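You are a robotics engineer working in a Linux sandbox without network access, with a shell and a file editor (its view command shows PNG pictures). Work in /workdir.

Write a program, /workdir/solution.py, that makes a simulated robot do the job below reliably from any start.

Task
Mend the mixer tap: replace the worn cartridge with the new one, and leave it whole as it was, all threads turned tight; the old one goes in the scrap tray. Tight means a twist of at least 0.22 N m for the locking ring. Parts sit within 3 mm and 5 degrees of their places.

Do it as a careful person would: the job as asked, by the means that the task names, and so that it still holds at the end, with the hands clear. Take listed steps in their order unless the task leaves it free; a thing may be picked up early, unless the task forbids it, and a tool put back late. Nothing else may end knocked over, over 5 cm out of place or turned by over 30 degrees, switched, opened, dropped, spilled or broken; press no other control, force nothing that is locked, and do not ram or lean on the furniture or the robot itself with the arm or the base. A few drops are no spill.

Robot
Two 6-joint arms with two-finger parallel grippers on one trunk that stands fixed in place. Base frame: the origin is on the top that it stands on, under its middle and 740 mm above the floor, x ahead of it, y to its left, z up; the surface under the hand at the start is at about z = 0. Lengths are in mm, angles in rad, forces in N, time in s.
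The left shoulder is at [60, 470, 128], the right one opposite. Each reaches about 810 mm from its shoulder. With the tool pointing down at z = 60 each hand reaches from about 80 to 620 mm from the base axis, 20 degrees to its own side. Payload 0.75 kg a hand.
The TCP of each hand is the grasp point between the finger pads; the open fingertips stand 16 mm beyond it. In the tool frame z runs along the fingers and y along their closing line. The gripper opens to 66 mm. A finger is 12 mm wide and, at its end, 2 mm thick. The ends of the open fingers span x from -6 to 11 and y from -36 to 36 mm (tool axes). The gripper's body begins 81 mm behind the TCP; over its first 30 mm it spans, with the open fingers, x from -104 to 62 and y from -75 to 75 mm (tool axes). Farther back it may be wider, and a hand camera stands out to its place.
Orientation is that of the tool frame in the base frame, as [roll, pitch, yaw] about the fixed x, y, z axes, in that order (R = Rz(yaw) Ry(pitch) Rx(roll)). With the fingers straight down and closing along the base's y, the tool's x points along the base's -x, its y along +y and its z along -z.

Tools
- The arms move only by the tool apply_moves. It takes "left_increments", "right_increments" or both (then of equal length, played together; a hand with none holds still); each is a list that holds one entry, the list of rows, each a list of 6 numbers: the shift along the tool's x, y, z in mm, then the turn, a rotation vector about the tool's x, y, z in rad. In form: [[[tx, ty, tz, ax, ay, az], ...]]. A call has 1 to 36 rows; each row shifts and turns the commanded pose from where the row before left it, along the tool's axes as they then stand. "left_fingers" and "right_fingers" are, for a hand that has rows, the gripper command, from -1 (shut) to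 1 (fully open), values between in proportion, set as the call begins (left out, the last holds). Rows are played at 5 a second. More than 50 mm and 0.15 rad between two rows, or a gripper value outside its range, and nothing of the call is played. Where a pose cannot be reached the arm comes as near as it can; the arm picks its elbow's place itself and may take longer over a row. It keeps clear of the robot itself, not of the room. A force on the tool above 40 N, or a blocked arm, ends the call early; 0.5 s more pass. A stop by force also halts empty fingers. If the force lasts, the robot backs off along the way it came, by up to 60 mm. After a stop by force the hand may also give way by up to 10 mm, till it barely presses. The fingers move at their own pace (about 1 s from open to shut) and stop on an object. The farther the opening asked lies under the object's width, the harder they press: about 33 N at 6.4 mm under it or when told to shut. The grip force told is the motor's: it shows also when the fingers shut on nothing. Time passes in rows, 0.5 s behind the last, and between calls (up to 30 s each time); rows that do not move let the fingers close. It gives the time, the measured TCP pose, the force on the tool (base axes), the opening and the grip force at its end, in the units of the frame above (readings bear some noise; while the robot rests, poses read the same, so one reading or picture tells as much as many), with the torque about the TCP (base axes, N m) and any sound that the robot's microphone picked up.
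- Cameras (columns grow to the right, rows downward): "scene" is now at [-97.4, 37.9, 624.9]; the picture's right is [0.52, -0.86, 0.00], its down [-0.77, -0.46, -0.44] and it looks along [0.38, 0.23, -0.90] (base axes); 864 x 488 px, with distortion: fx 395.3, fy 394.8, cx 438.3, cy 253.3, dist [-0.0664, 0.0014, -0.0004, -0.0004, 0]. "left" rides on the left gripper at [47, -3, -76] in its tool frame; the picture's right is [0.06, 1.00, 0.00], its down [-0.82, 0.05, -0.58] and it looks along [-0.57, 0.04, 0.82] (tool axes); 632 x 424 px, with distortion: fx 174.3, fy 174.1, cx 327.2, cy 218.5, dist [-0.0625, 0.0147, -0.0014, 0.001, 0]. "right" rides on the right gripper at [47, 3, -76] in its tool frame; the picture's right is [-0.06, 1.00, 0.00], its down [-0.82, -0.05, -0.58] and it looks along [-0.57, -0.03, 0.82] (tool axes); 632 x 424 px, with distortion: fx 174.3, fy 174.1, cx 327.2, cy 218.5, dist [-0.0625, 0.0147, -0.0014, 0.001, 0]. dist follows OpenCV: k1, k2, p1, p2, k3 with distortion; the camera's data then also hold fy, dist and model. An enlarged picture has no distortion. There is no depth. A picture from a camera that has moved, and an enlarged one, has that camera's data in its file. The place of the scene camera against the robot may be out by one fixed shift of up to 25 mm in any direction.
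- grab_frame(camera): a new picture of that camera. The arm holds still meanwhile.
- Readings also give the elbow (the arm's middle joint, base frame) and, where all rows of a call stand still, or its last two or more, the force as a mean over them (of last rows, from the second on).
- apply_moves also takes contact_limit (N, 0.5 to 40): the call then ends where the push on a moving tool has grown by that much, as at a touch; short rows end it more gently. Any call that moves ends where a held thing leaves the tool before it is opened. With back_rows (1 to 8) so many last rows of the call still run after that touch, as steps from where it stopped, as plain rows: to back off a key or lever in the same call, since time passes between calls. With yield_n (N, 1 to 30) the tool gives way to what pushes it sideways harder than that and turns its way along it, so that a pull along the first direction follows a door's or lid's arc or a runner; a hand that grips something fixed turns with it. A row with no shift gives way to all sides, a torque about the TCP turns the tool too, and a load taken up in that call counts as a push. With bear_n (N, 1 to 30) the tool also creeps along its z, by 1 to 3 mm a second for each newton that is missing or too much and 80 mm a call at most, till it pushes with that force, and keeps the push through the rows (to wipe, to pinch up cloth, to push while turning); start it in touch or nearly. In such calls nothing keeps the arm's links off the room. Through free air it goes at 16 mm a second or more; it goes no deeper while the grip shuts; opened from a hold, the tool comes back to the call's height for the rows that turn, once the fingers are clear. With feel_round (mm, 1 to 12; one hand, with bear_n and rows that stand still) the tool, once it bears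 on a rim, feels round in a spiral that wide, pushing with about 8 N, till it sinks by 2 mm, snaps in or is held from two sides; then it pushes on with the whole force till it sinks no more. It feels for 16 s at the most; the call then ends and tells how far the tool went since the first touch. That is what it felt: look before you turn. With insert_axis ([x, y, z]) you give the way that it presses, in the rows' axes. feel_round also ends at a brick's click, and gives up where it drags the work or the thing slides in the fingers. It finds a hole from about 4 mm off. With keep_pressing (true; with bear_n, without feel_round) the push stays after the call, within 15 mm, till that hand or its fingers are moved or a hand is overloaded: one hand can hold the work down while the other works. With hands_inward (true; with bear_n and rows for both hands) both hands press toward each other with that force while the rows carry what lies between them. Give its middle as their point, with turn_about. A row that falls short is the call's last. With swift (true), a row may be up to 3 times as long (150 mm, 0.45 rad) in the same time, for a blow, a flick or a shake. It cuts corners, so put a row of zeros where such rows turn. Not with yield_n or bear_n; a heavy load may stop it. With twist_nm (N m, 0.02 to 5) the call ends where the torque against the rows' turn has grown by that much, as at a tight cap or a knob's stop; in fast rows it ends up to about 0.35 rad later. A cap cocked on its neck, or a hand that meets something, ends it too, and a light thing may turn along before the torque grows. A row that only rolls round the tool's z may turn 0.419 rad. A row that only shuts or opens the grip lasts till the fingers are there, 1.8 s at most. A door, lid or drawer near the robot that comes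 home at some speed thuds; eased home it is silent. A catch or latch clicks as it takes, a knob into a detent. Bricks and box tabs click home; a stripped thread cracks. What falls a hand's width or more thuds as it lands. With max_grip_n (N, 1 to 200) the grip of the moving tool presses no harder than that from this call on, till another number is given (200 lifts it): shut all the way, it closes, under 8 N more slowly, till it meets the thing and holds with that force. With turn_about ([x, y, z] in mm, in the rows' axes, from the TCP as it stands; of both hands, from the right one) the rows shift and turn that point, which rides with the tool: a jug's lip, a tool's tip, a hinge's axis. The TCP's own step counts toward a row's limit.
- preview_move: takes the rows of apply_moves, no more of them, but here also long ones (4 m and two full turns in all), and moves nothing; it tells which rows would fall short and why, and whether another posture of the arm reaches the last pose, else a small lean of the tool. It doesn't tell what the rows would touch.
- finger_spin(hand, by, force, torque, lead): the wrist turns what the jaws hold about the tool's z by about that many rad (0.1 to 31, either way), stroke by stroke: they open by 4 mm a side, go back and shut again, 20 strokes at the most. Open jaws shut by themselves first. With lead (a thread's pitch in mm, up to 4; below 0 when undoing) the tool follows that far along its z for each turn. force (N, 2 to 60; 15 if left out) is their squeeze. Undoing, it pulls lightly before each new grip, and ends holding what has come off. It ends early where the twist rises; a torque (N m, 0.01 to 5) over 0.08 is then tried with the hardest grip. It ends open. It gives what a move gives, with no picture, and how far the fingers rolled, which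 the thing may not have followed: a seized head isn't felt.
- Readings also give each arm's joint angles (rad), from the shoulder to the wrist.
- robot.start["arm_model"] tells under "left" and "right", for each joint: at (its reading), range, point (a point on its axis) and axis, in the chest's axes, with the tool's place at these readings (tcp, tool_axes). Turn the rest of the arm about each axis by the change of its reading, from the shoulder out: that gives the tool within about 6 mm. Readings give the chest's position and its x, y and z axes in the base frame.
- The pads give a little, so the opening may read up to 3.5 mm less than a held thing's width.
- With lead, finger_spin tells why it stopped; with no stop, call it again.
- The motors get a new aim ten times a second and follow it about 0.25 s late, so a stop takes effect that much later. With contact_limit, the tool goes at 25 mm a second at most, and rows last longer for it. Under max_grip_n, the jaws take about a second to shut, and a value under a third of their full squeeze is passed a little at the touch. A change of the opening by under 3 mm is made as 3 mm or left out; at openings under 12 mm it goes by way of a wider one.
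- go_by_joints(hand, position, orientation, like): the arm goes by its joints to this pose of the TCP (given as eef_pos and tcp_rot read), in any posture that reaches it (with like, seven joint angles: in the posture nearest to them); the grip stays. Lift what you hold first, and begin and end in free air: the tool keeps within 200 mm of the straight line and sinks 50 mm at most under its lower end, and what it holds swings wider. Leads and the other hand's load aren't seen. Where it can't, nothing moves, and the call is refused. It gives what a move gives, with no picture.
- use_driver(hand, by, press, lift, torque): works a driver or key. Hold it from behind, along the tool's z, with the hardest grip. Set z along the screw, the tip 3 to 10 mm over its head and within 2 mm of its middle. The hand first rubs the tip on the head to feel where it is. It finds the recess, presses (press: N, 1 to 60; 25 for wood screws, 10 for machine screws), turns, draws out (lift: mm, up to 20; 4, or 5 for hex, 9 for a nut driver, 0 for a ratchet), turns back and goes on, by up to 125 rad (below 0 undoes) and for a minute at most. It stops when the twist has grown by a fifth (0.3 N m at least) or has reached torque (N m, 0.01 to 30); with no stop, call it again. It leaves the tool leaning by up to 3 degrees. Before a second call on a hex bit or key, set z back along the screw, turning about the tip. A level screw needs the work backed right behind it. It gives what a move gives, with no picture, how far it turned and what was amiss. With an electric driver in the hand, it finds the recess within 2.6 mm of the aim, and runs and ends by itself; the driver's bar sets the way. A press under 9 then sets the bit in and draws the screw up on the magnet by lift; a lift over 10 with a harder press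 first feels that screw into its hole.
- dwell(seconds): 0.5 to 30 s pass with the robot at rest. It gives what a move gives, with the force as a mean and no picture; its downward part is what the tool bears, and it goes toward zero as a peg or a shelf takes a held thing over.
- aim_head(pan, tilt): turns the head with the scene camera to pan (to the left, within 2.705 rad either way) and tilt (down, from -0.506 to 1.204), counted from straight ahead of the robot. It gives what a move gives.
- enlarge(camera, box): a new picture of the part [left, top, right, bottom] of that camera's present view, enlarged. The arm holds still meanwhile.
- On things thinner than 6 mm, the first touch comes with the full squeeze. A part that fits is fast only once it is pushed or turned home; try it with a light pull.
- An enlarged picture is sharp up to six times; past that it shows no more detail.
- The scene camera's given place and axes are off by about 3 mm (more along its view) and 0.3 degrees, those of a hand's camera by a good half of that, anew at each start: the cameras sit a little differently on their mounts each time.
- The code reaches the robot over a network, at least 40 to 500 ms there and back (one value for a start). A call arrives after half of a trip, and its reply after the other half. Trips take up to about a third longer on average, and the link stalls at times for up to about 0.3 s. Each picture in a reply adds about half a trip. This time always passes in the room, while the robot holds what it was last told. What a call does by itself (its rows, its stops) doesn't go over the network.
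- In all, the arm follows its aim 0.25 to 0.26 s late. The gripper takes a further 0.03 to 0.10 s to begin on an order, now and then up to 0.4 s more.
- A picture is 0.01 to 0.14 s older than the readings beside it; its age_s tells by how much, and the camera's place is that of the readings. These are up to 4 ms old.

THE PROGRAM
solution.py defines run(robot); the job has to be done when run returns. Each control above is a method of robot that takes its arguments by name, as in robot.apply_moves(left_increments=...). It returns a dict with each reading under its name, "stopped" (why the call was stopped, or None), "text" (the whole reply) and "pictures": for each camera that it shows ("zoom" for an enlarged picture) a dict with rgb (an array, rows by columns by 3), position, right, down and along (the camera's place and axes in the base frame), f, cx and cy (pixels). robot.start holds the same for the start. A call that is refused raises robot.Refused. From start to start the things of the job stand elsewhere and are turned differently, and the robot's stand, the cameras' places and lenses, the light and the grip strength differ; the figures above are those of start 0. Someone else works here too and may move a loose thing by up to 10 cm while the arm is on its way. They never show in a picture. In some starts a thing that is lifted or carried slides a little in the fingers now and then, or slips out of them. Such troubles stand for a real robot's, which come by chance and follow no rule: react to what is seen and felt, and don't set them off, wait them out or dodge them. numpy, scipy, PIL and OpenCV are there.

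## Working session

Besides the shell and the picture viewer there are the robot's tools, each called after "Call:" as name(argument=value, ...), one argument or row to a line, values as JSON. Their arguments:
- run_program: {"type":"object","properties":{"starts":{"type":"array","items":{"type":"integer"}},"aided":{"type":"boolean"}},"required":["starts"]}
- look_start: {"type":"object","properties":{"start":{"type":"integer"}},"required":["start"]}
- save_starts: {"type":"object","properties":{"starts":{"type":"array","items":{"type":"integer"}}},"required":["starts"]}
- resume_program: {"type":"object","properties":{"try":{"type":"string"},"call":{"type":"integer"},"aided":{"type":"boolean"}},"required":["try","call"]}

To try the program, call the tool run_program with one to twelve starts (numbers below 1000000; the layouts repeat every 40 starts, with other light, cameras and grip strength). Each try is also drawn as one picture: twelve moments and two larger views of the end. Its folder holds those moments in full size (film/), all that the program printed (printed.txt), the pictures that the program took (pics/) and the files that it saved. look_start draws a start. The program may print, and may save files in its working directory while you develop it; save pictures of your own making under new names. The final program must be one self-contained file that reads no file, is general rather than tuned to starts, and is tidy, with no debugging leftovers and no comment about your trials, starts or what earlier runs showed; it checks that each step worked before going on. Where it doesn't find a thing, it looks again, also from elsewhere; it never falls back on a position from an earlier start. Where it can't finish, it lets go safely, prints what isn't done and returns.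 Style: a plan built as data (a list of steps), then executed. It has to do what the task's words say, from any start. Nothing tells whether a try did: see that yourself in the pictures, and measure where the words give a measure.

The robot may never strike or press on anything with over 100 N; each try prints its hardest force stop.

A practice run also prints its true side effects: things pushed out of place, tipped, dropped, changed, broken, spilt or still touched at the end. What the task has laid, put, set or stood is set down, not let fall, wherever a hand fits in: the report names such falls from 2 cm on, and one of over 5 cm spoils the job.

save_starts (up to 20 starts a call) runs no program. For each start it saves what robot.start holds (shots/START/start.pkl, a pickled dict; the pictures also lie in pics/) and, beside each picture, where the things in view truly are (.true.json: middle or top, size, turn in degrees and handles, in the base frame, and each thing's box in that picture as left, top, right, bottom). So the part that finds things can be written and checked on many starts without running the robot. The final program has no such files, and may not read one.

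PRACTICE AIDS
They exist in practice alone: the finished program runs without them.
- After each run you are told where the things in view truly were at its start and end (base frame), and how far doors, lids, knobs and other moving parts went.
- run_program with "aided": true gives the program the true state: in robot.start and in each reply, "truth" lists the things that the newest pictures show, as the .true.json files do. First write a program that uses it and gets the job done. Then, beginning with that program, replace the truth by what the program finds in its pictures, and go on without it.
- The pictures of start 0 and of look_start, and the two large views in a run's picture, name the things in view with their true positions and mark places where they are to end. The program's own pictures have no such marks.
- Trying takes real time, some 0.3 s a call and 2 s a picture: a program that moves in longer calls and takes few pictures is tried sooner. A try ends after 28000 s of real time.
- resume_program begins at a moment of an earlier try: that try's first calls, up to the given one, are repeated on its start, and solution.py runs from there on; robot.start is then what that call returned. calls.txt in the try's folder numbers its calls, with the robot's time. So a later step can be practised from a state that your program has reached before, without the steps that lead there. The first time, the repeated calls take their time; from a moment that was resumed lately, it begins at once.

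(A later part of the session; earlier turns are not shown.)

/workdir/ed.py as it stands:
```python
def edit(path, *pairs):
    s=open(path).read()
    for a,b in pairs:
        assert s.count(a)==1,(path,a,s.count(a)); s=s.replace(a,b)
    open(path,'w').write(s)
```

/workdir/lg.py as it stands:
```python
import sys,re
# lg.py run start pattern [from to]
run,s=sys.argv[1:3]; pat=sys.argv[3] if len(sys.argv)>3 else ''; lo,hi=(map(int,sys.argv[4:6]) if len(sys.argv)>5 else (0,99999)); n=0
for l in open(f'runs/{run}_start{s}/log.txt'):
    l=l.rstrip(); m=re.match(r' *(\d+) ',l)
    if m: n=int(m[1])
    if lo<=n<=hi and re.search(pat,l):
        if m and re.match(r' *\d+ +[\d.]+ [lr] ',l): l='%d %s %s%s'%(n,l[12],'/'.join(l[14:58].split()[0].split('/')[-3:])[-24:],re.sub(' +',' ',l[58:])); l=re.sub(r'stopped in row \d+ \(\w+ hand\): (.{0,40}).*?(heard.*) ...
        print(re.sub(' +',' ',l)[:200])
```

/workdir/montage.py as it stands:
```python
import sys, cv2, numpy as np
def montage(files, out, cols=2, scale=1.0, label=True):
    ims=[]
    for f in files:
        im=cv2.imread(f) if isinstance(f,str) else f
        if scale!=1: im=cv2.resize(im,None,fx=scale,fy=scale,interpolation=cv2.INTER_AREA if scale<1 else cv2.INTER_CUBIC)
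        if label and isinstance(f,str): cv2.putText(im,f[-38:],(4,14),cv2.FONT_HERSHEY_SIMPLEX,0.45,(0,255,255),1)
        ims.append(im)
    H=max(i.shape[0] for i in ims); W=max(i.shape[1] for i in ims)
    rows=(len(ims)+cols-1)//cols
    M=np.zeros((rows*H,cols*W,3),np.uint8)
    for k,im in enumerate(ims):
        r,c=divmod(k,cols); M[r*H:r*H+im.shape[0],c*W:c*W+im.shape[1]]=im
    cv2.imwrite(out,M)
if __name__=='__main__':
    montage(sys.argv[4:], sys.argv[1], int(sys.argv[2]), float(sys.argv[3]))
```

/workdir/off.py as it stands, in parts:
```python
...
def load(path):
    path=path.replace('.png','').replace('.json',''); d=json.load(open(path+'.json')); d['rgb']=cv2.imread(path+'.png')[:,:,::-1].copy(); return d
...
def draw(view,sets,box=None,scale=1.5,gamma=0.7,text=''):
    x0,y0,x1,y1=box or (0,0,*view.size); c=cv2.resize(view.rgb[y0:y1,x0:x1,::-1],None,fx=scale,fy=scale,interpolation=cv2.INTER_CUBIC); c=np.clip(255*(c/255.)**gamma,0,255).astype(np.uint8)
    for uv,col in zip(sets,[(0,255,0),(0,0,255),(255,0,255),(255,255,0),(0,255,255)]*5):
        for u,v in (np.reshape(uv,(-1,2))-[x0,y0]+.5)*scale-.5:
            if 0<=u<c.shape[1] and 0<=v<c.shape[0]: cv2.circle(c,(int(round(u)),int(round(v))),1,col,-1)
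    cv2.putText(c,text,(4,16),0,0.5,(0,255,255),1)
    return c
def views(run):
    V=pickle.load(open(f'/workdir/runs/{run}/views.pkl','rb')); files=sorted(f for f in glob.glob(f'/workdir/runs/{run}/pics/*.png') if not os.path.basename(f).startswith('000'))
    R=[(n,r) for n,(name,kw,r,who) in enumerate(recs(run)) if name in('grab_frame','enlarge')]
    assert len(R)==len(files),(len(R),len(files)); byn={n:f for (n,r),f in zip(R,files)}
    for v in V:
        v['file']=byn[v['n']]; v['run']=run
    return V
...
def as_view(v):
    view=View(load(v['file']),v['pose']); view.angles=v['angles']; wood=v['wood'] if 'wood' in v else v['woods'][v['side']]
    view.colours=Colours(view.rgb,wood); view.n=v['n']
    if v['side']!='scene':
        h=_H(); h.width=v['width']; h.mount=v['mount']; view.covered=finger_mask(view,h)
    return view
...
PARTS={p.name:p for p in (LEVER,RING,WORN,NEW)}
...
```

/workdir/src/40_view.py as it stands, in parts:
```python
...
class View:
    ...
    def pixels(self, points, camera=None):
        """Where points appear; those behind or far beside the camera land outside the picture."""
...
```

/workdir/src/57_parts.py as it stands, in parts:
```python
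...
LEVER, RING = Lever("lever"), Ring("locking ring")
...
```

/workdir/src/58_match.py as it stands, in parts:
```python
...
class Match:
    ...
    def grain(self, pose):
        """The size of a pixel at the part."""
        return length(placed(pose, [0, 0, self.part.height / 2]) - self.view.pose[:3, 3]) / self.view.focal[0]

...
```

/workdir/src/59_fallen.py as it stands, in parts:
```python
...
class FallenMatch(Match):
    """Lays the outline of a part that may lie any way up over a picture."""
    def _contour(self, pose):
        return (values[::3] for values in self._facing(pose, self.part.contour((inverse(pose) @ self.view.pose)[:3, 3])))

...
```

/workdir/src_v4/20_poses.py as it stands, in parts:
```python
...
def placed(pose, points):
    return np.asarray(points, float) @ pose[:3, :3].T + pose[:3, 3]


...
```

```bash
cd /workdir; for s in 160 162 163 164 165; do echo == $s; python3 lg.py 026 $s 'DROP|LIKELY|SEEN|GRIP|CLOSE|TROUBLE|stopped|preview' | cut -c1-190; done
```

```text
== 160
62 l ake_off/pull_loose/press p -2.1 0.3 178.1 tilt 0.2 q6-0.56 F 3.8 -7.3 5.4 tw-0.00 w 43.0 STOP the force on the tool passed its limit a 
DROP lever [120. 230. 0.] 161.44429237824806 0.33742791581926496
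 85 LIKELY lever [-34. 274. 18.] [326. 21. 160.] [119. 231. 18.] TRUE [-27.78 283.3 16. ] 174
 96 SEEN left lever near [-34. 274. 18.] score 0.61 at [ -6. 248. 42.] tilt 178 low -6.0 err [ 2. -3. 2.] TRUE [-28. 283. 16.] 174 (5 s)
 97 GRIP slant 41 side 1 swing 138 lean 90 height 29.6 q [ 1.23 -0.19 2.71 1.04 0.9 0.79]
 100 CLOSE score 0.73 shift [-0.53 3.64 -0.54]
 156 LIKELY lever [190. 127. 18.] [326. 21. 160.] [160. 130. 43.] TRUE [211.22 137.3 17. ] 90
 164 SEEN left lever near [190. 127. 18.] score 0.46 at [166. 128. 22.] tilt 95 low -1.7 err [-2. 1. 3.] TRUE [211. 137. 17.] 90 (4 s)
 164 GRIP slant 2 side 0 swing 97 lean 90 height 12.8 q [ 1.27 0.2 2.02 -0.02 0.91 -2.7 ]
 167 CLOSE score 0.52 shift [ -0.56 8.22 -28.23]
 204 TROUBLE recover/stand_up/turn_over/put_aside/set_down: the lever did not come down on its foot
 229 TROUBLE free_hands/put_aside/set_down: the lever did not come down on its foot
 237 LIKELY lever [326. 21. 160.] [160. 130. 43.] TRUE [279.22 403.3 330. ] 95
 245 SEEN left lever near [326. 21. 160.] score 0.37 none TRUE [200. 349. 35.] 180 (5 s)
 257 SEEN right lever near [326. 21. 160.] score 0.30 none TRUE [200. 349. 35.] 180 (5 s)
 268 SEEN left lever near [160. 130. 43.] score 0.14 none TRUE [200. 349. 35.] 180 (5 s)
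 280 SEEN right lever near [160. 130. 43.] score 0.07 none TRUE [200. 349. 35.] 180 (5 s)
 280 TROUBLE recover/stand_up: the lever has fallen where it cannot be seen or reached
 preview: left hand would fall short: row 12, 13, 14, 15, 16, 17, 18, 19, 20, 21, 22 (row 12: the arm would meet the other arm; short by 26.0 mm and 0.087 rad; another posture of the arm rea
 preview: left hand would fall short: row 12, 13, 14, 15, 16, 17, 18, 19, 20, 21 (row 12: the arm would meet the other arm; short by 27.0 mm and 0.087 rad; no clear posture reaches the last 
291 l carry/travel/follow p 185.1 186.1 253.6 tilt 6.8 q6-0.31 F 3.0 -6.5 9.3 tw 0.01 w 0.0 STOP the force on the tool passed its limit a 
 291 TROUBLE free_hands/put_aside/carry/travel: the left arm was stopped on its way (stopped in row 18 (right hand): the force on the tool passed its limit at 84 N (the readings are from aft
DROP locking ring [339. 11.26 0. ] 232.0 0.1
 353 LIKELY locking ring [382. 25. 58.] [449. -24. 18.] [326. 21. 160.] [463. 10. 18.] [470. -34. 18.] [338. 11. 18.] TRUE [320.22 12.3 162. ] 39
 361 SEEN left locking ring near [382. 25. 58.] score 0.27 none TRUE [320. 12. 162.] 39 (2 s)
 371 SEEN right locking ring near [382. 25. 58.] score 0.23 none TRUE [320. 12. 162.] 39 (3 s)
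 382 SEEN left locking ring near [449. -24. 18.] score 0.26 none TRUE [320. 12. 162.] 39 (2 s)
 392 SEEN right locking ring near [449. -24. 18.] score 0.20 none TRUE [320. 12. 162.] 39 (3 s)
 403 SEEN left locking ring near [326. 21. 160.] score 0.71 at [325. 19. 155.] tilt 40 low 138.1 err [1. 0. 3.] TRUE [320. 12. 162.] 39 (2 s)
 403 GRIP slant 13 side 6 swing 52 lean 10 height 16.3 q [1.01 0.46 1.11 0.12 1.4 2.12]
 405 CLOSE score 0.83 shift [-0.11 1.17 -2.32]
 458 LIKELY locking ring [353. 333. 18.] [383. 23. 58.] [326. 21. 160.] [360. 329. 23.] TRUE [361.22 326.3 12. ] 0
 466 SEEN left locking ring near [353. 333. 18.] score 0.80 at [361. 326. 0.] tilt 1 low 0.0 err [-1. 0. 1.] TRUE [361. 326. 12.] 0 (2 s)
DROP worn cartridge [323.2 11.28 0. ] 232.0 0.1
 500 LIKELY worn cartridge [383. 22. 58.] [326. 21. 160.] [184. -45. 18.] [323. 10. 18.] TRUE [194.22 -41.7 18. ] 90
 508 SEEN left worn cartridge near [383. 22. 58.] score 0.16 none TRUE [194. -42. 18.] 90 (3 s)
 518 SEEN right worn cartridge near [383. 22. 58.] score 0.19 none TRUE [194. -42. 18.] 90 (3 s)
 529 SEEN left worn cartridge near [326. 21. 160.] score 0.33 none TRUE [194. -42. 18.] 90 (3 s)
 539 SEEN right worn cartridge near [326. 21. 160.] score 0.34 none TRUE [194. -42. 18.] 90 (3 s)
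 552 SEEN left worn cartridge near [184. -45. 18.] score 0.50 at [180. -73. 22.] tilt 90 low 4.7 err [-0. -1. 4.] TRUE [194. -42. 18.] 90 (3 s)
 553 GRIP slant 2 side 1 swing 92 lean 90 height 6.4 q [ 1.34 0.77 1.05 -0.04 1.36 2.47]
 556 CLOSE score 0.52 shift [-0.15 0.44 -3.1 ]
 602 LIKELY worn cartridge [ 91. 249. 18.] [116. 276. 18.] [383. 24. 58.] [326. 21. 160.] [101. 247. 35.] TRUE [126.22 268.3 18. ] 90
 612 SEEN left worn cartridge near [ 91. 249. 18.] score 0.50 at [ 98. 247. 22.] tilt 90 low 4.5 err [-1. -1. 4.] TRUE [126. 268. 18.] 90 (3 s)
 613 GRIP slant 33 side 3 swing 57 lean 16 height 6.3 q [ 0.78 -0.11 2.58 0.72 0.97 0.9 ]
 616 CLOSE score 0.51 shift [ 1.18 1.82 -3.81]
 662 LIKELY worn cartridge [ 97. 261. 18.] [383. 22. 58.] [326. 21. 160.] [ 98. 250. 23.] TRUE [105.22 255.3 34. ] 0
 672 SEEN left worn cartridge near [ 97. 261. 18.] score 0.60 at [106. 253. 3.] tilt 1 low 3.1 err [ 1. -2. 3.] TRUE [105. 255. 34.] 0 (3 s)
DROP new cartridge [220. 290. 0.] 171.8417451894958 0.4338223055980452
 719 LIKELY new cartridge [383. 23. 58.] [326. 21. 160.] [220. 292. 18.] TRUE [214.22 270.3 34. ] 0
 727 SEEN left new cartridge near [383. 23. 58.] score 0.14 none TRUE [214. 270. 34.] 0 (3 s)
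 737 SEEN right new cartridge near [383. 23. 58.] score 0.12 none TRUE [214. 270. 34.] 0 (3 s)
 748 SEEN left new cartridge near [326. 21. 160.] score 0.38 at [327. 24. 150.] tilt 154 low 87.5 err [ 106. -260. 86.] TRUE [214. 270. 34.] 0 (3 s)
 748 NO GRIP
 758 SEEN right new cartridge near [326. 21. 160.] score 0.32 none TRUE [214. 270. 34.] 0 (3 s)
 771 SEEN left new cartridge near [220. 292. 18.] score 0.59 at [214. 271. 4.] tilt 1 low 4.3 err [0. 1. 4.] TRUE [214. 270. 34.] 0 (4 s)
== 162
49 l ake_off/pull_loose/press p -0.4 0.3 182.8 tilt 0.9 q6-0.57 F 4.2 -7.4 5.8 tw 0.02 w 43.2 STOP the force on the tool passed its limit a heard: pop
DROP lever [ 60. 170. 0.] 156.6884464883944 0.3459911192565207
 71 LIKELY lever [376. 62. 58.] [325. 15. 160.] [ 58. 173. 18.] TRUE [ 12.48 -200.57 -722. ] 90
 79 SEEN left lever near [376. 62. 58.] score 0.41 at [352. 77. 39.] tilt 77 low 17.4 err [324. 307. 791.] TRUE [ 12. -201. -722.] 90 (5 s)
 79 NO GRIP
 91 SEEN right lever near [376. 62. 58.] score 0.34 none TRUE [ 12. -201. -722.] 90 (5 s)
 102 SEEN left lever near [325. 15. 160.] score 0.38 none TRUE [ 12. -201. -722.] 90 (5 s)
 112 SEEN right lever near [325. 15. 160.] score 0.34 none TRUE [ 12. -201. -722.] 90 (6 s)
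 125 SEEN left lever near [ 58. 173. 18.] score 0.04 none TRUE [ 12. -201. -722.] 90 (5 s)
 125 TROUBLE recover/stand_up: the lever has fallen where it cannot be seen or reached
 133 LIKELY lever [375. 66. 58.] [325. 15. 160.] [ 70. -573. 18.] [ 58. 173. 18.] TRUE [ 12.48 -200.57 -722. ] 90
 141 SEEN left lever near [375. 66. 58.] score 0.41 at [352. 76. 35.] tilt 79 low 13.3 err [324. 307. 785.] TRUE [ 12. -201. -722.] 90 (5 s)
 141 NO GRIP
 151 SEEN right lever near [375. 66. 58.] score 0.32 none TRUE [ 12. -201. -722.] 90 (5 s)
 162 SEEN left lever near [325. 15. 160.] score 0.37 none TRUE [ 12. -201. -722.] 90 (6 s)
 172 SEEN right lever near [325. 15. 160.] score 0.33 none TRUE [ 12. -201. -722.] 90 (5 s)
 195 SEEN left lever near [ 58. 173. 18.] score 0.04 none TRUE [ 12. -201. -722.] 90 (5 s)
 195 TROUBLE recover/stand_up: the lever has fallen where it cannot be seen or reached
DROP locking ring [360. 510. 0.] 179.58344246942733 0.4920337134489763
 263 LIKELY locking ring [400. 568. 18.] [378. 31. 58.] [325. 15. 160.] [ 68. -575. 18.] [361. 510. 18.] TRUE [403.48 564.43 12. ] 0
 271 SEEN left locking ring near [400. 568. 18.] score 0.75 at [412. 564. 6.] tilt 1 low 5.1 err [ 8. -0. 6.] TRUE [403. 564. 12.] 0 (2 s)
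DROP worn cartridge [500. 410. 0.] 164.37026599182795 0.3467283672293937
 312 LIKELY worn cartridge [558. 386. 18.] [378. 29. 58.] [325. 15. 160.] [ 65. -575. 18.] [499. 407. 18.] TRUE [565.48 390.43 18. ] 90
 320 SEEN left worn cartridge near [558. 386. 18.] score 0.49 at [539. 397. 25.] tilt 89 low 7.8 err [ 6. -3. 8.] TRUE [565. 390. 18.] 90 (3 s)
 320 GRIP slant 4 side 3 swing 92 lean 90 height 5.7 q [ 0.13 0.61 1.35 0.03 1.21 -0.22]
 322 CLOSE score 0.45 shift [ 1.83 1.19 -4.45]
 368 LIKELY worn cartridge [403. 387. 18.] [379. 29. 58.] [325. 15. 160.] [ 68. -573. 18.] [441. 370. 35.] TRUE [415.48 394.43 18. ] 90
 376 SEEN left worn cartridge near [403. 387. 18.] score 0.45 at [440. 365. 24.] tilt 90 low 6.6 err [ 5. -2. 6.] TRUE [415. 394. 18.] 90 (3 s)
 376 GRIP slant 50 side 3 swing 40 lean 0 height 2.6 q [-0.14 0.21 2.39 1.52 0.78 -2.49]
 379 CLOSE score 0.64 shift [ 1.67 4.36 -1.68]
 421 LIKELY worn cartridge [443. 375. 18.] [378. 32. 58.] [325. 15. 160.] [ 68. -575. 18.] [440. 368. 18.] TRUE [435.48 367.43 34. ] 0
 429 SEEN left worn cartridge near [443. 375. 18.] score 0.55 at [441. 366. 9.] tilt 0 low 8.7 err [ 5. -2. 9.] TRUE [435. 367. 34.] 0 (3 s)
DROP new cartridge [260. 630. 0.] 122.66685969839024 0.5615976471322326
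 477 LIKELY new cartridge [379. 30. 58.] [325. 15. 160.] [ 67. -576. 18.] [268. 629. 18.] TRUE [266.48 664.43 34. ] 0
 485 SEEN left new cartridge near [379. 30. 58.] score 0.16 none TRUE [266. 664. 34.] 0 (3 s)
 495 SEEN right new cartridge near [379. 30. 58.] score 0.18 none TRUE [266. 664. 34.] 0 (3 s)
 506 SEEN left new cartridge near [325. 15. 160.] score 0.40 at [324. 18. 154.] tilt 156 low 90.4 err [ 64. -658. 89.] TRUE [266. 664. 34.] 0 (3 s)
 506 NO GRIP
 516 SEEN right new cartridge near [325. 15. 160.] score 0.34 none TRUE [266. 664. 34.] 0 (3 s)
 527 SEEN right new cartridge near [ 67. -576. 18.] score 0.10 none TRUE [266. 664. 34.] 0 (3 s)
 539 SEEN left new cartridge near [268. 629. 18.] score 0.58 at [277. 665. 10.] tilt 1 low 9.3 err [10. 1. 10.] TRUE [266. 664. 34.] 0 (3 s)
== 163
DROP lever [420. 410. 0.] 156.4054936395613 0.2512791262089632
 82 LIKELY lever [377. 492. 18.] [313. 13. 160.] [419. 408. 18.] TRUE [381.12 495.26 17. ] 90
 90 SEEN left lever near [377. 492. 18.] score 0.47 at [409. 455. 30.] tilt 97 low 4.9 err [11. 0. 9.] TRUE [381. 495. 17.] 90 (5 s)
 90 GRIP slant 1 side 1 swing 97 lean 90 height 12.9 q [ 0.03 0.16 2.07 -0.03 0.94 -0.12]
 92 CLOSE score 0.57 shift [ 3.96 -2.43 -14.8 ]
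 147 LIKELY lever [285. 363. 18.] [313. 13. 160.] [321. 330. 40.] TRUE [287.12 373.26 17. ] 90
 157 SEEN left lever near [285. 363. 18.] score 0.48 at [317. 336. 34.] tilt 95 low 10.1 err [10. 1. 12.] TRUE [287. 373. 17.] 90 (5 s)
 158 GRIP slant 39 side 6 swing 57 lean 16 height 10.0 q [ 0.89 -0.17 2.68 -1.3 0.58 -1.27]
 162 CLOSE score 0.43 shift [ 5.02 -2.48 -24.23]
 211 LIKELY lever [299. 363. 18.] [313. 13. 160.] [322. 330. 24.] TRUE [295.12 354.26 23. ] 0
 221 SEEN left lever near [299. 363. 18.] score 0.63 at [340. 345. 2.] tilt 6 low -0.6 err [ 7. 1. -2.] TRUE [295. 354. 23.] 0 (5 s)
DROP locking ring [280. 510. 0.] 172.0313259211607 0.251574849077761
 288 LIKELY locking ring [310. 545. 18.] [240. 371. 18.] [369. 17. 58.] [313. 13. 160.] [284. 506. 18.] TRUE [307.12 525.26 27. ] 93
 298 SEEN left locking ring near [310. 545. 18.] score 0.58 at [306. 520. 32.] tilt 87 low 5.3 err [9. 2. 5.] TRUE [307. 525. 27.] 93 (2 s)
 298 GRIP slant 47 side 3 swing 40 lean 0 height 12.3 q [-0.33 0.47 1.82 0.08 1.67 -2.93]
 301 CLOSE score 0.57 shift [ 0.18 -1.65 -5.64]
 351 LIKELY locking ring [-13. 209. 18.] [244. 368. 18.] [369. 18. 58.] [313. 13. 160.] [ -1. 209. 18.] TRUE [ 6.12 220.26 37. ] 177
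 359 SEEN left locking ring near [-13. 209. 18.] score 0.85 at [ 1. 210. 32.] tilt 179 low 6.3 err [ -5. -10. -18.] TRUE [ 6. 220. 37.] 177 (2 s)
 360 GRIP slant 43 side 1 swing 138 lean 90 height 5.3 q [1.43 0.32 2.08 0.43 1.38 0.48]
 363 CLOSE score 0.75 shift [-1.31 1.15 -8.25]
 412 LIKELY locking ring [-29. 215. 18.] [240. 371. 18.] [369. 17. 58.] [313. 13. 160.] [ -1. 209. 45.] TRUE [-15.88 211.26 27. ] 93
 420 SEEN left locking ring near [-29. 215. 18.] score 0.56 at [-23. 222. 32.] tilt 87 low 5.2 err [3. 3. 5.] TRUE [-16. 211. 27.] 93 (2 s)
 421 GRIP slant 47 side 1 swing 40 lean 0 height 13.2 q [ 1.42 0.33 2.08 0.49 1.42 -2.67]
 425 CLOSE score 0.60 shift [-1.74 0.99 -6.37]
 472 LIKELY locking ring [450. 416. 18.] [244. 368. 18.] [369. 18. 58.] [313. 13. 160.] [460. 410. 18.] TRUE [454.12 408.26 12. ] 180
 480 SEEN left locking ring near [450. 416. 18.] score 0.80 at [461. 407. 31.] tilt 173 low 2.7 err [ 6. -3. 6.] TRUE [454. 408. 12.] 180 (3 s)
 480 GRIP slant 42 side 3 swing 132 lean 90 height 5.6 q [ 0.48 0.27 2.16 -1.18 0.77 2.15]
 482 CLOSE score 0.75 shift [ 0.6 -0.68 -3.74]
 534 LIKELY locking ring [-27. 220. 18.] [242. 369. 18.] [286. 347. 18.] [369. 18. 58.] [313. 13. 160.] [ -2. 211. 45.] TRUE [-15.88 214.26 27. ] 93
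 544 SEEN left locking ring near [-27. 220. 18.] score 0.56 at [-22. 225. 32.] tilt 88 low 5.4 err [4. 3. 5.] TRUE [-16. 214. 27.] 93 (2 s)
 545 GRIP slant 48 side 4 swing 40 lean 0 height 11.3 q [ 1.43 0.33 2.08 0.48 1.44 -2.56]
 549 CLOSE score 0.60 shift [ 0.48 -1.79 -4.84]
 588 TROUBLE recover/stand_up: the locking ring does not stay on its foot
 599 LIKELY locking ring [-13. 209. 18.] [253. 363. 18.] [369. 18. 58.] [313. 13. 160.] [ -0. 210. 18.] TRUE [ 1.12 211.26 46. ] 179
 607 SEEN left locking ring near [-13. 209. 18.] score 0.85 at [ 1. 211. 32.] tilt 180 low 6.7 err [ -0. -0. -26.] TRUE [ 1. 211. 46.] 179 (2 s)
 608 GRIP slant 43 side 0 swing 138 lean 90 height 6.5 q [1.48 0.34 2.03 0.36 1.43 0.44]
 611 CLOSE score 0.78 shift [-0.64 1.04 -9.17]
 658 LIKELY locking ring [-28. 221. 18.] [240. 371. 18.] [368. 18. 58.] [313. 13. 160.] [ -2. 210. 45.] TRUE [-15.88 216.26 27. ] 93
 668 SEEN left locking ring near [-28. 221. 18.] score 0.57 at [-22. 227. 31.] tilt 88 low 4.7 err [4. 3. 5.] TRUE [-16. 216. 27.] 93 (2 s)
 669 GRIP slant 48 side 5 swing 40 lean 0 height 10.9 q [ 1.4 0.31 2.13 0.52 1.4 -2.75]
 673 CLOSE score 0.68 shift [ 0.31 -1.59 -2.99]
 719 LIKELY locking ring [-14. 209. 18.] [244. 368. 18.] [368. 18. 58.] [313. 13. 160.] [ 0. 208. 18.] TRUE [ -1.88 207.26 12. ] 180
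 727 SEEN left locking ring near [-14. 209. 18.] score 0.85 at [ 1. 211. 32.] tilt 179 low 6.6 err [3. 4. 8.] TRUE [ -2. 207. 12.] 180 (3 s)
 728 GRIP slant 42 side 1 swing 138 lean 90 height 6.7 q [1.45 0.32 2.07 0.4 1.39 0.49]
 731 CLOSE score 0.73 shift [-0.48 1.3 -8.84]
 780 LIKELY locking ring [466. 430. 18.] [248. 365. 18.] [368. 18. 58.] [313. 13. 160.] [461. 410. 45.] TRUE [455.12 413.26 27. ] 93
 788 SEEN left locking ring near [466. 430. 18.] score 0.57 at [453. 405. 29.] tilt 88 low 2.8 err [ 8. -2. 3.] TRUE [455. 413. 27.] 93 (2 s)
 788 GRIP slant 44 side 13 swing 46 lean 5 height 5.8 q [-0.09 0.7 1.37 0.43 1.69 -2.83]
 791 CLOSE score 0.57 shift [1.82 1.3 0.09]
 840 LIKELY locking ring [-15. 223. 18.] [242. 369. 18.] [368. 18. 58.] [313. 13. 160.] [ -1. 216. 20.] TRUE [ -3.88 235.26 34. ] 171
 850 SEEN left locking ring near [-15. 223. 18.] score 0.84 at [ -0. 224. 32.] tilt 179 low 6.2 err [ 4. -11. -15.] TRUE [ -4. 235. 34.] 171 (2 s)
 851 GRIP slant 42 side 0 swing 138 lean 90 height 9.3 q [1.48 0.3 2.1 0.36 1.39 0.44]
 854 CLOSE score 0.84 shift [ -1.91 -14.71 -4.47]
 866 TROUBLE recover/stand_up/turn_over: the fingers missed the locking ring
DROP worn cartridge [300. 530. 0.] 155.16184953323776 0.303863667599793
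 917 LIKELY worn cartridge [231. 538. 18.] [242. 369. 18.] [-25. 160. 18.] [369. 17. 58.] [313. 13. 160.] [324. 541. 18.] TRUE [236.12 533.26 18. ] 90
 927 SEEN left worn cartridge near [231. 538. 18.] score 0.43 at [280. 535. 24.] tilt 90 low 6.5 err [10. 2. 6.] TRUE [236. 533. 18.] 90 (3 s)
 928 GRIP slant 3 side 2 swing 92 lean 90 height 5.8 q [-0.27 -0.21 2.54 -0.13 0.85 2.92]
 931 CLOSE score 0.53 shift [-2.72 -0.92 -6.63]
 985 LIKELY worn cartridge [427. 435. 18.] [240. 371. 18.] [368. 17. 58.] [313. 13. 160.] [-25. 160. 18.] [462. 409. 35.] TRUE [432.12 432.26 18. ] 90
 993 SEEN left worn cartridge near [427. 435. 18.] score 0.48 at [460. 404. 22.] tilt 89 low 4.4 err [ 7. -2. 4.] TRUE [432. 432. 18.] 90 (3 s)
 993 GRIP slant 38 side 4 swing 52 lean 10 height 5.9 q [-0.14 0.17 2.27 1.08 0.58 1.13]
 995 CLOSE score 0.59 shift [ 0.09 -0.31 -3.19]
1047 LIKELY worn cartridge [461. 428. 18.] [264. 357. 18.] [240. 371. 18.] [368. 18. 58.] [313. 13. 160.] [-25. 160. 18.] [461. 410. 21.] TRUE [453.12 412.26 34. ] 0
1055 SEEN left worn cartridge near [461. 428. 18.] score 0.64 at [460. 411. 6.] tilt 0 low 5.7 err [ 7. -2. 6.] TRUE [453. 412. 34.] 0 (4 s)
DROP new cartridge [360. 490. 0.] 148.39641264784572 0.27579052002043636
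1101 LIKELY new cartridge [297. 438. 18.] [256. 362. 18.] [369. 17. 58.] [-24. 161. 18.] [313. 13. 160.] [375. 500. 18.] TRUE [301.12 414.26 18. ] 90
1111 SEEN left new cartridge near [297. 438. 18.] score 0.60 at [308. 449. 24.] tilt 90 low 6.2 err [7. 1. 6.] TRUE [301. 414. 18.] 90 (4 s)
1111 GRIP slant 32 side 1 swing 57 lean 16 height 7.3 q [ 0.56 0.1 2.31 -0.61 1.11 -0.66]
1113 CLOSE score 0.66 shift [ 0.49 -2.42 -4.6 ]
1167 LIKELY new cartridge [139. 115. 18.] [-24. 161. 18.] [369. 17. 58.] [252. 363. 18.] [313. 13. 160.] [141. 110. 23.] TRUE [140.12 111.26 34. ] 0
1177 SEEN left new cartridge near [139. 115. 18.] score 0.61 at [142. 113. 6.] tilt 0 low 6.3 err [2. 1. 6.] TRUE [140. 111. 34.] 0 (3 s)
== 164
DROP lever [-80. 270. 0.] 167.84957139508805 0.2431969759969424
 84 LIKELY lever [-19. 355. 18.] [168. -33. 160.] [-77. 274. 18.] TRUE [-32.14 353.07 17. ] 90
 95 SEEN left lever near [-19. 355. 18.] score 0.39 at [ -1. 320. 25.] tilt 84 low 3.1 err [4. 2. 5.] TRUE [-32. 353. 17.] 90 (5 s)
 96 GRIP slant 2 side 1 swing 86 lean 90 height 12.8 q [ 1.95 -0.41 2.7 -0.03 0.91 -0.02]
 99 CLOSE score 0.57 shift [ -2.16 -10.09 -19.78]
 142 TROUBLE recover/stand_up/turn_over/put_aside/set_down: the lever did not come down on its foot
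 166 TROUBLE free_hands/put_aside/set_down: the lever did not come down on its foot
 174 LIKELY lever [168. -33. 160.] [-77. 274. 18.] TRUE [270.86 401.07 326. ] 92
 184 SEEN left lever near [168. -33. 160.] score 0.31 none TRUE [250. 302. 17.] 90 (5 s)
 198 SEEN right lever near [168. -33. 160.] score 0.35 none TRUE [250. 302. 17.] 90 (6 s)
 212 SEEN left lever near [-77. 274. 18.] score 0.03 none TRUE [250. 302. 17.] 90 (5 s)
 212 TROUBLE recover/stand_up: the lever has fallen where it cannot be seen or reached
DROP locking ring [-120. 130. 0.] 128.83758934387774 0.2761861194706603
 286 LIKELY locking ring [-123. 80. 18.] [196. -34. 58.] [250. 330. 18.] [168. -33. 160.] [-118. 134. 18.] TRUE [-118.14 77.07 12. ] 0
 296 SEEN left locking ring near [196. -34. 58.] score 0.30 none TRUE [-118. 77. 12.] 0 (3 s)
 308 SEEN right locking ring near [196. -34. 58.] score 0.22 none TRUE [-118. 77. 12.] 0 (2 s)
 321 SEEN left locking ring near [250. 330. 18.] score 0.27 none TRUE [-118. 77. 12.] 0 (2 s)
 332 SEEN left locking ring near [168. -33. 160.] score 0.28 none TRUE [-118. 77. 12.] 0 (2 s)
 344 SEEN right locking ring near [168. -33. 160.] score 0.24 none TRUE [-118. 77. 12.] 0 (2 s)
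 355 SEEN left locking ring near [-118. 134. 18.] score 0.76 at [-117. 81. 2.] tilt 1 low 1.2 err [1. 4. 2.] TRUE [-118. 77. 12.] 0 (2 s)
DROP worn cartridge [360. 350. 0.] 192.2800505302899 0.4271201141838512
 393 LIKELY worn cartridge [269. 329. 18.] [196. -36. 58.] [168. -33. 160.] [369. 348. 18.] TRUE [294.86 324.07 18. ] 90
 403 SEEN left worn cartridge near [269. 329. 18.] score 0.44 at [333. 328. 19.] tilt 89 low 1.7 err [ 5. -2. 2.] TRUE [295. 324. 18.] 90 (3 s)
 404 GRIP slant 49 side 2 swing 40 lean 0 height 3.2 q [ 1.06 0.05 2.65 -1.49 0.82 2.46]
 407 CLOSE score 0.42 shift [ 18.26 -1.31 -15.83]
 448 TROUBLE recover/stand_up/turn_over/put_aside/set_down: the worn cartridge did not come down on its foot
 476 TROUBLE free_hands/put_aside/set_down: the worn cartridge did not come down on its foot
 484 LIKELY worn cartridge [228. 300. 18.] [197. -35. 58.] [168. -33. 160.] [369. 348. 18.] TRUE [285.86 440.07 329. ] 42
 494 SEEN left worn cartridge near [228. 300. 18.] score 0.16 none TRUE [240. 408. 18.] 90 (3 s)
 503 SEEN left worn cartridge near [197. -35. 58.] score 0.18 none TRUE [240. 408. 18.] 90 (3 s)
 515 SEEN right worn cartridge near [197. -35. 58.] score 0.16 none TRUE [240. 408. 18.] 90 (3 s)
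 528 SEEN left worn cartridge near [168. -33. 160.] score 0.31 none TRUE [240. 408. 18.] 90 (3 s)
 540 SEEN right worn cartridge near [168. -33. 160.] score 0.29 none TRUE [240. 408. 18.] 90 (3 s)
 551 SEEN left worn cartridge near [369. 348. 18.] score 0.02 none TRUE [240. 408. 18.] 90 (3 s)
 551 TROUBLE recover/stand_up: the worn cartridge has fallen where it cannot be seen or reached
DROP new cartridge [480. 390. 0.] 186.29506952999236 0.5737961742490204
 598 LIKELY new cartridge [458. 434. 18.] [500. 463. 18.] [238. 418. 18.] [228. 302. 18.] [196. -34. 58.] [168. -33. 160.] [484. 386. 18.] TRUE [445.86 420.07 34. ] 0
 606 SEEN left new cartridge near [458. 434. 18.] score 0.57 at [451. 416. 4.] tilt 0 low 4.0 err [ 6. -4. 4.] TRUE [446. 420. 34.] 0 (3 s)
== 165
DROP lever [140. 50. 0.] 172.00635689372393 0.32403736169796926
 80 LIKELY lever [161. 177. 18.] [362. 63. 58.] [322. 20. 160.] [139. 54. 18.] TRUE [141.98 187.86 16. ] 174
 88 SEEN left lever near [161. 177. 18.] score 0.62 at [179. 171. 39.] tilt 177 low -1.1 err [ 2. -0. 3.] TRUE [142. 188. 16.] 174 (5 s)
 88 GRIP slant 43 side 3 swing 138 lean 90 height 16.5 q [ 1.37 0.53 1.67 -0.29 1.65 -0.53]
 90 CLOSE score 0.59 shift [-1.02 -0.72 1.17]
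 141 LIKELY lever [193. 150. 18.] [362. 64. 58.] [322. 20. 160.] [159. 130. 42.] TRUE [206.98 140.86 17. ] 90
 149 SEEN left lever near [193. 150. 18.] score 0.43 at [165. 128. 25.] tilt 92 low 2.8 err [ 1. -3. 6.] TRUE [207. 141. 17.] 90 (5 s)
 149 GRIP slant 35 side 2 swing 57 lean 16 height 11.4 q [0.97 0.06 2.39 1.05 0.58 1.24]
 151 CLOSE score 0.42 shift [ -5.66 -2.68 -14.17]
 196 LIKELY lever [164. 99. 18.] [361. 63. 58.] [322. 20. 160.] [161. 129. 24.] TRUE [163.98 92.86 23. ] 0
 206 SEEN left lever near [164. 99. 18.] score 0.71 at [139. 120. 2.] tilt 4 low 0.5 err [-0. -1. 2.] TRUE [164. 93. 23.] 0 (5 s)
DROP locking ring [380. 490. 0.] 182.83932294957722 0.5098700899032822
 268 LIKELY locking ring [423. 398. 18.] [375. 31. 58.] [322. 20. 160.] [382. 488. 18.] TRUE [413.98 386.86 27. ] 93
 276 SEEN left locking ring near [423. 398. 18.] score 0.55 at [422. 381. 29.] tilt 92 low 1.5 err [-1. 2. 1.] TRUE [414. 387. 27.] 93 (2 s)
 276 GRIP slant 46 side 4 swing 46 lean 5 height 11.2 q [-0.09 0.09 2.48 1.61 0.59 -2.34]
 279 CLOSE score 0.84 shift [ 0.92 -5.31 -1.98]
 329 LIKELY locking ring [460. 353. 18.] [376. 31. 58.] [322. 20. 160.] [461. 349. 20.] TRUE [461.98 348.86 12. ] 0
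 337 SEEN left locking ring near [460. 353. 18.] score 0.80 at [462. 350. -0.] tilt 1 low -0.7 err [-0. 1. 0.] TRUE [462. 349. 12.] 0 (2 s)
DROP worn cartridge [400. 450. 0.] 152.2968796497961 0.21528224275918761
 374 LIKELY worn cartridge [340. 415. 18.] [376. 31. 58.] [322. 20. 160.] [399. 450. 18.] TRUE [339.98 408.86 18. ] 90
 382 SEEN left worn cartridge near [340. 415. 18.] score 0.40 at [367. 429. 18.] tilt 91 low -0.6 err [-1. 2. -1.] TRUE [340. 409. 18.] 90 (3 s)
 382 GRIP slant 34 side 3 swing 57 lean 16 height 6.3 q [ 0.56 0. 2.51 -1.01 0.69 -1.31]
 385 CLOSE score 0.52 shift [ 0.7 -2.82 -0.62]
 430 LIKELY worn cartridge [394. 470. 18.] [376. 31. 58.] [322. 20. 160.] [380. 449. 23.] TRUE [386.98 454.86 34. ] 0
 438 SEEN left worn cartridge near [394. 470. 18.] score 0.57 at [385. 456. 4.] tilt 0 low 4.4 err [-2. 1. 4.] TRUE [387. 455. 34.] 0 (3 s)
DROP new cartridge [ 60. 230. 0.] 162.61919667219348 0.4176772564344939
 487 LIKELY new cartridge [ -4. 291. 18.] [376. 31. 58.] [322. 20. 160.] [ 56. 227. 18.] TRUE [ 0.98 295.86 22. ] 81
 497 SEEN left new cartridge near [ -4. 291. 18.] score 0.55 at [ 22. 268. 24.] tilt 83 low 6.7 err [ 0. -2. 6.] TRUE [ 1. 296. 22.] 81 (3 s)
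 498 GRIP slant 25 side 0 swing 57 lean 16 height 6.5 q [ 2.31 -0.34 2.74 -0.65 0.79 1.75]
 501 CLOSE score 0.71 shift [-0.31 -0.95 -2.29]
 512 TROUBLE recover/stand_up/turn_over: the fingers missed the new cartridge
 523 LIKELY new cartridge [ 1. 281. 18.] [375. 33. 58.] [322. 20. 160.] [ 56. 227. 18.] TRUE [ 6.98 285.86 22. ] 81
 533 SEEN left new cartridge near [ 1. 281. 18.] score 0.57 at [ 27. 257. 22.] tilt 82 low 5.0 err [-0. -1. 5.] TRUE [ 7. 286. 22.] 81 (3 s)
 534 GRIP slant 25 side 4 swing 57 lean 16 height 4.4 q [ 2.24 -0.29 2.7 -0.63 0.79 1.61]
 537 CLOSE score 0.73 shift [-0.84 -1.41 -1.18]
 588 LIKELY new cartridge [119. 255. 18.] [375. 33. 58.] [322. 20. 160.] [120. 249. 23.] TRUE [123.98 250.86 34. ] 0
 598 SEEN left new cartridge near [119. 255. 18.] score 0.63 at [125. 250. 6.] tilt 0 low 5.7 err [ 1. -1. 6.] TRUE [124. 251. 34.] 0 (3 s)
```

```bash
cd /workdir; cat > t1.py <<'E'
from off import *
ims=[]
for run,ns in (('026_start163',(298,301,420,425)),('026_start165',(276,279)),('026_start160',(164,167)),('026_start164',(403,407))):
    V={v['n']:v for v in views(run)}; M=[m for m in pickle.load(open(f'runs/{run}/matches.pkl','rb')) if m['kind']=='fallen']
    for n in ns:
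        m=max([m for m in M if m['n']==n or n-4<m['n']<n and len(m['ns'])>1 and not any(k['n']==n for k in M)],key=lambda m:m['share']); part=PARTS[m['part']]
        for k in m['ns']:
            v=as_view(V[k]); F=FallenMatch(v,part); pose=m['pose']; uv=v.pixels(placed(pose,list(F._contour(pose))[0])); mid=v.pixels(placed(pose,part.middle)); r=min((75 if part is LEVER else 50)/F.grain(pose),210); mid=np.clip(mid,r,v.size-r)
            ims.append(cv2.resize(draw(v,[uv],(*(mid-r).astype(int),*(mid+r).astype(int)),330/(2*r),text=f"{run[-3:]} {k} {m['share']:.2f}"),(330,330)))
montage(ims,'v/a.png',4)
E
python3 t1.py
```

```text
(no output)
```

View /workdir/v/a.png

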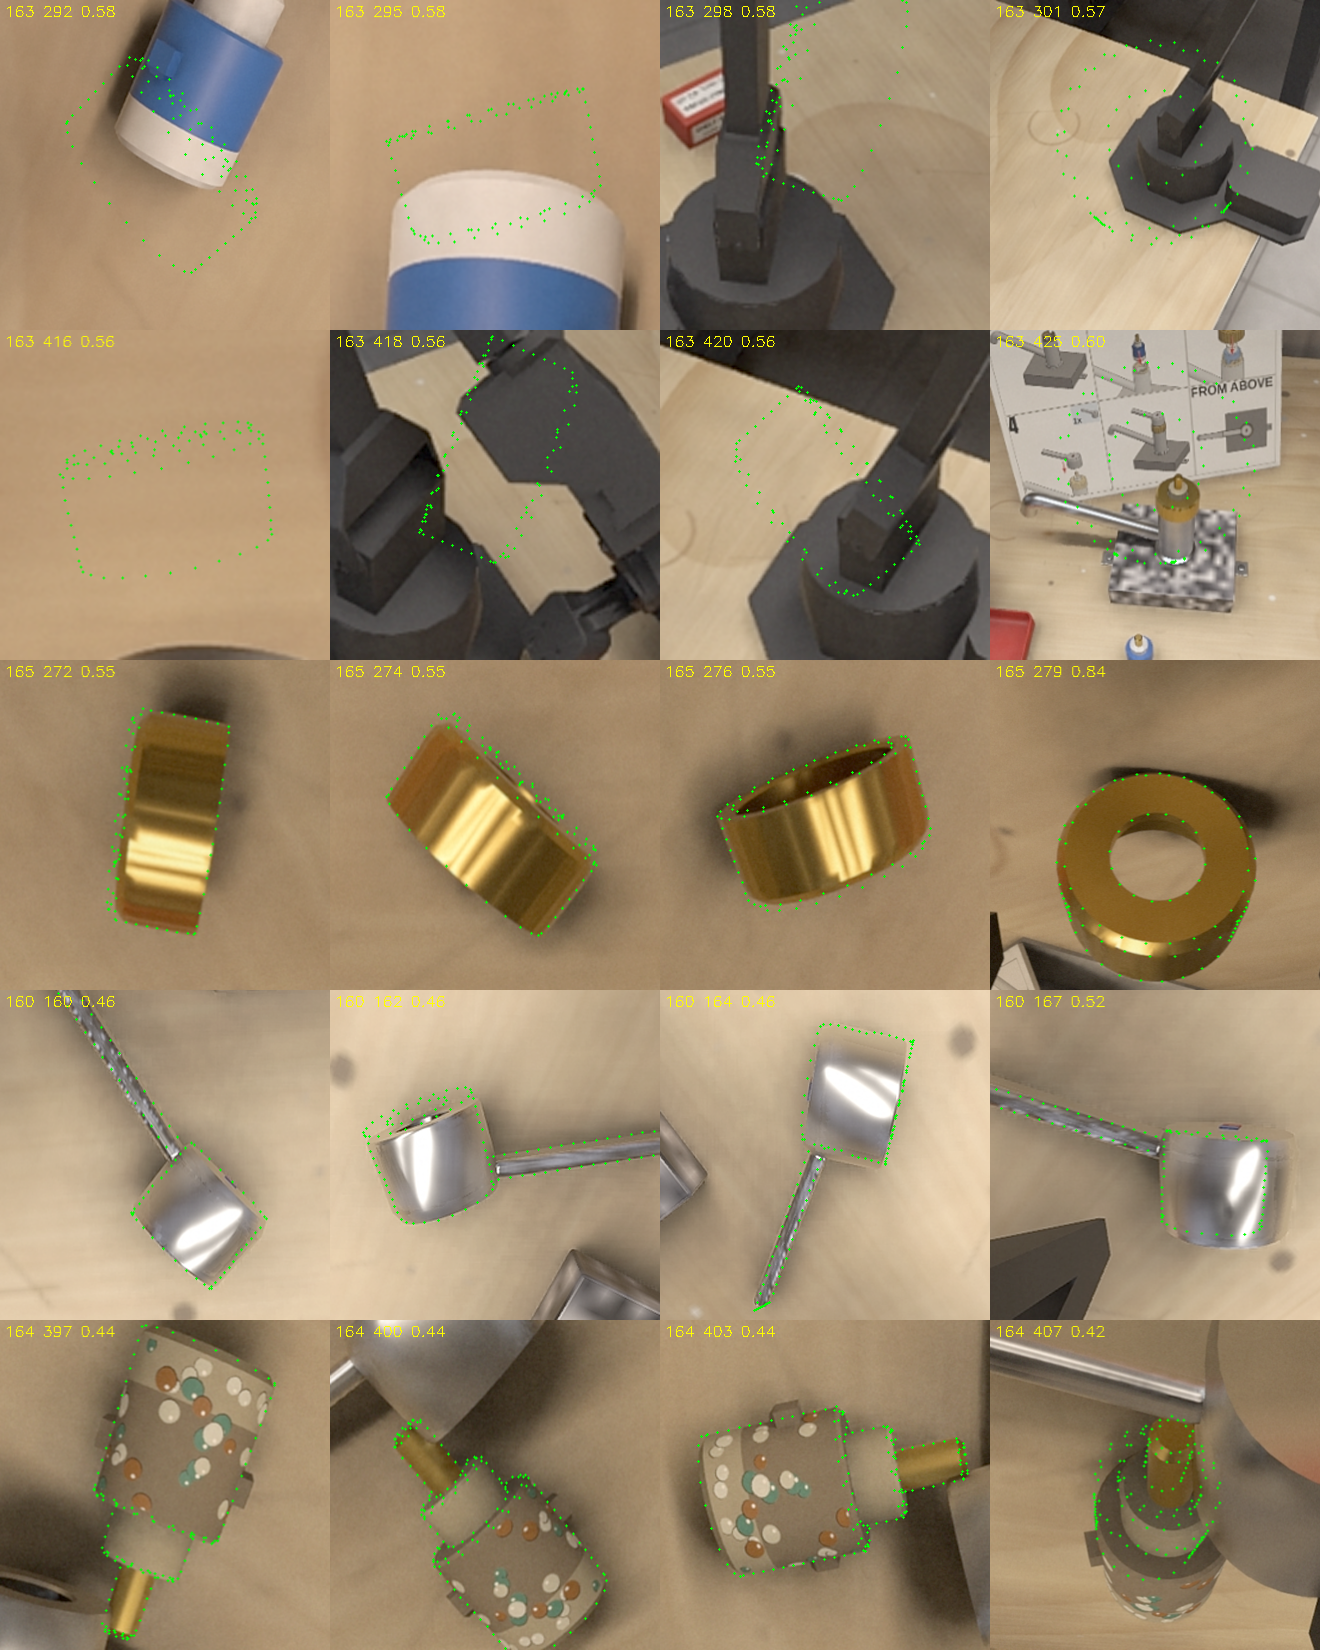

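```bash
cd /workdir; python3 - <<'E'
from ed import edit
edit('off.py', ("files=sorted(f for f in glob.glob(f'/workdir/runs/{run}/pics/*.png') if not os.path.basename(f).startswith('000'))","files=sorted((f for f in glob.glob(f'/workdir/runs/{run}/pics/*.png') if not os.path.basename(f).startswith('000')),key=lambda f:int(os.path.basename(f).split('_')[0]))"))
E
ls runs/026_start163/pics | head -3; sed -i "s/(('026_start163',(298,301,420,425)).*:$/(('026_start163',(298,301,420,425)),('026_start165',(497,501)),('026_start164',(95,99))):/" t1.py; python3 t1.py; python3 lg.py 026 165 '' 501 513 | cut -c1-150
```

```text
000_left.json
000_left.png
000_right.json
 501 picture left recover/stand_up/turn_over
 501 CLOSE score 0.71 shift [-0.31 -0.95 -2.29]
502 l turn_over/move/follow p -3.7 303.9 69.0 tilt25.5 q6 1.70 F -2.1 2.4 7.8 tw 0.00 w 65.6
503 l turn_over/settle/nudge p -3.3 299.8 63.9 tilt25.4 q6 1.70 F -2.7 1.1 5.9 tw-0.08 w 65.6
504 l turn_over/settle/nudge p -3.4 300.1 65.1 tilt25.5 q6 1.69 F 0.5 -3.0 -10.2 tw 0.02 w 65.6
505 l turn_over/settle/nudge p -6.4 298.6 65.5 tilt25.4 q6 1.70 F -2.1 -0.4 -4.1 tw-0.03 w 65.6
506 l turn_over/settle/nudge p -4.6 299.7 66.0 tilt25.5 q6 1.70 F -0.7 0.0 -9.7 tw 0.02 w 65.6
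507 l turn_over/lower/nudge p -2.1 299.1 63.1 tilt25.4 q6 1.69 F -1.2 0.6 7.5 tw-0.04 w 65.6
508 l turn_over/lower/nudge p -2.2 298.2 61.4 tilt25.6 q6 1.70 F -1.7 1.9 8.9 tw 0.01 w 65.6
509 l turn_over/lower/nudge p -1.9 298.2 61.0 tilt25.6 q6 1.70 F -0.2 2.4 8.5 tw-0.03 w 65.6
510 l turn_over/lower/nudge p -1.8 298.2 60.9 tilt25.6 q6 1.70 F -0.8 2.4 7.5 tw-0.02 w 65.6 out of reach
511 l stand_up/turn_over/press p -2.5 298.2 58.7 tilt25.1 q6 1.69 F 2.8 4.4 4.1 tw 0.08 w 65.0
512 l and_up/turn_over/fingers p -4.3 298.2 57.0 tilt24.8 q6 1.70 F 2.1 3.5 2.9 tw 0.05 w 0.0
 512 TROUBLE recover/stand_up/turn_over: the fingers missed the new cartridge
513 l free_hands/press p -5.5 298.1 56.4 tilt24.7 q6 1.71 F 5.7 6.7 9.6 tw 0.05 w 0.0
```

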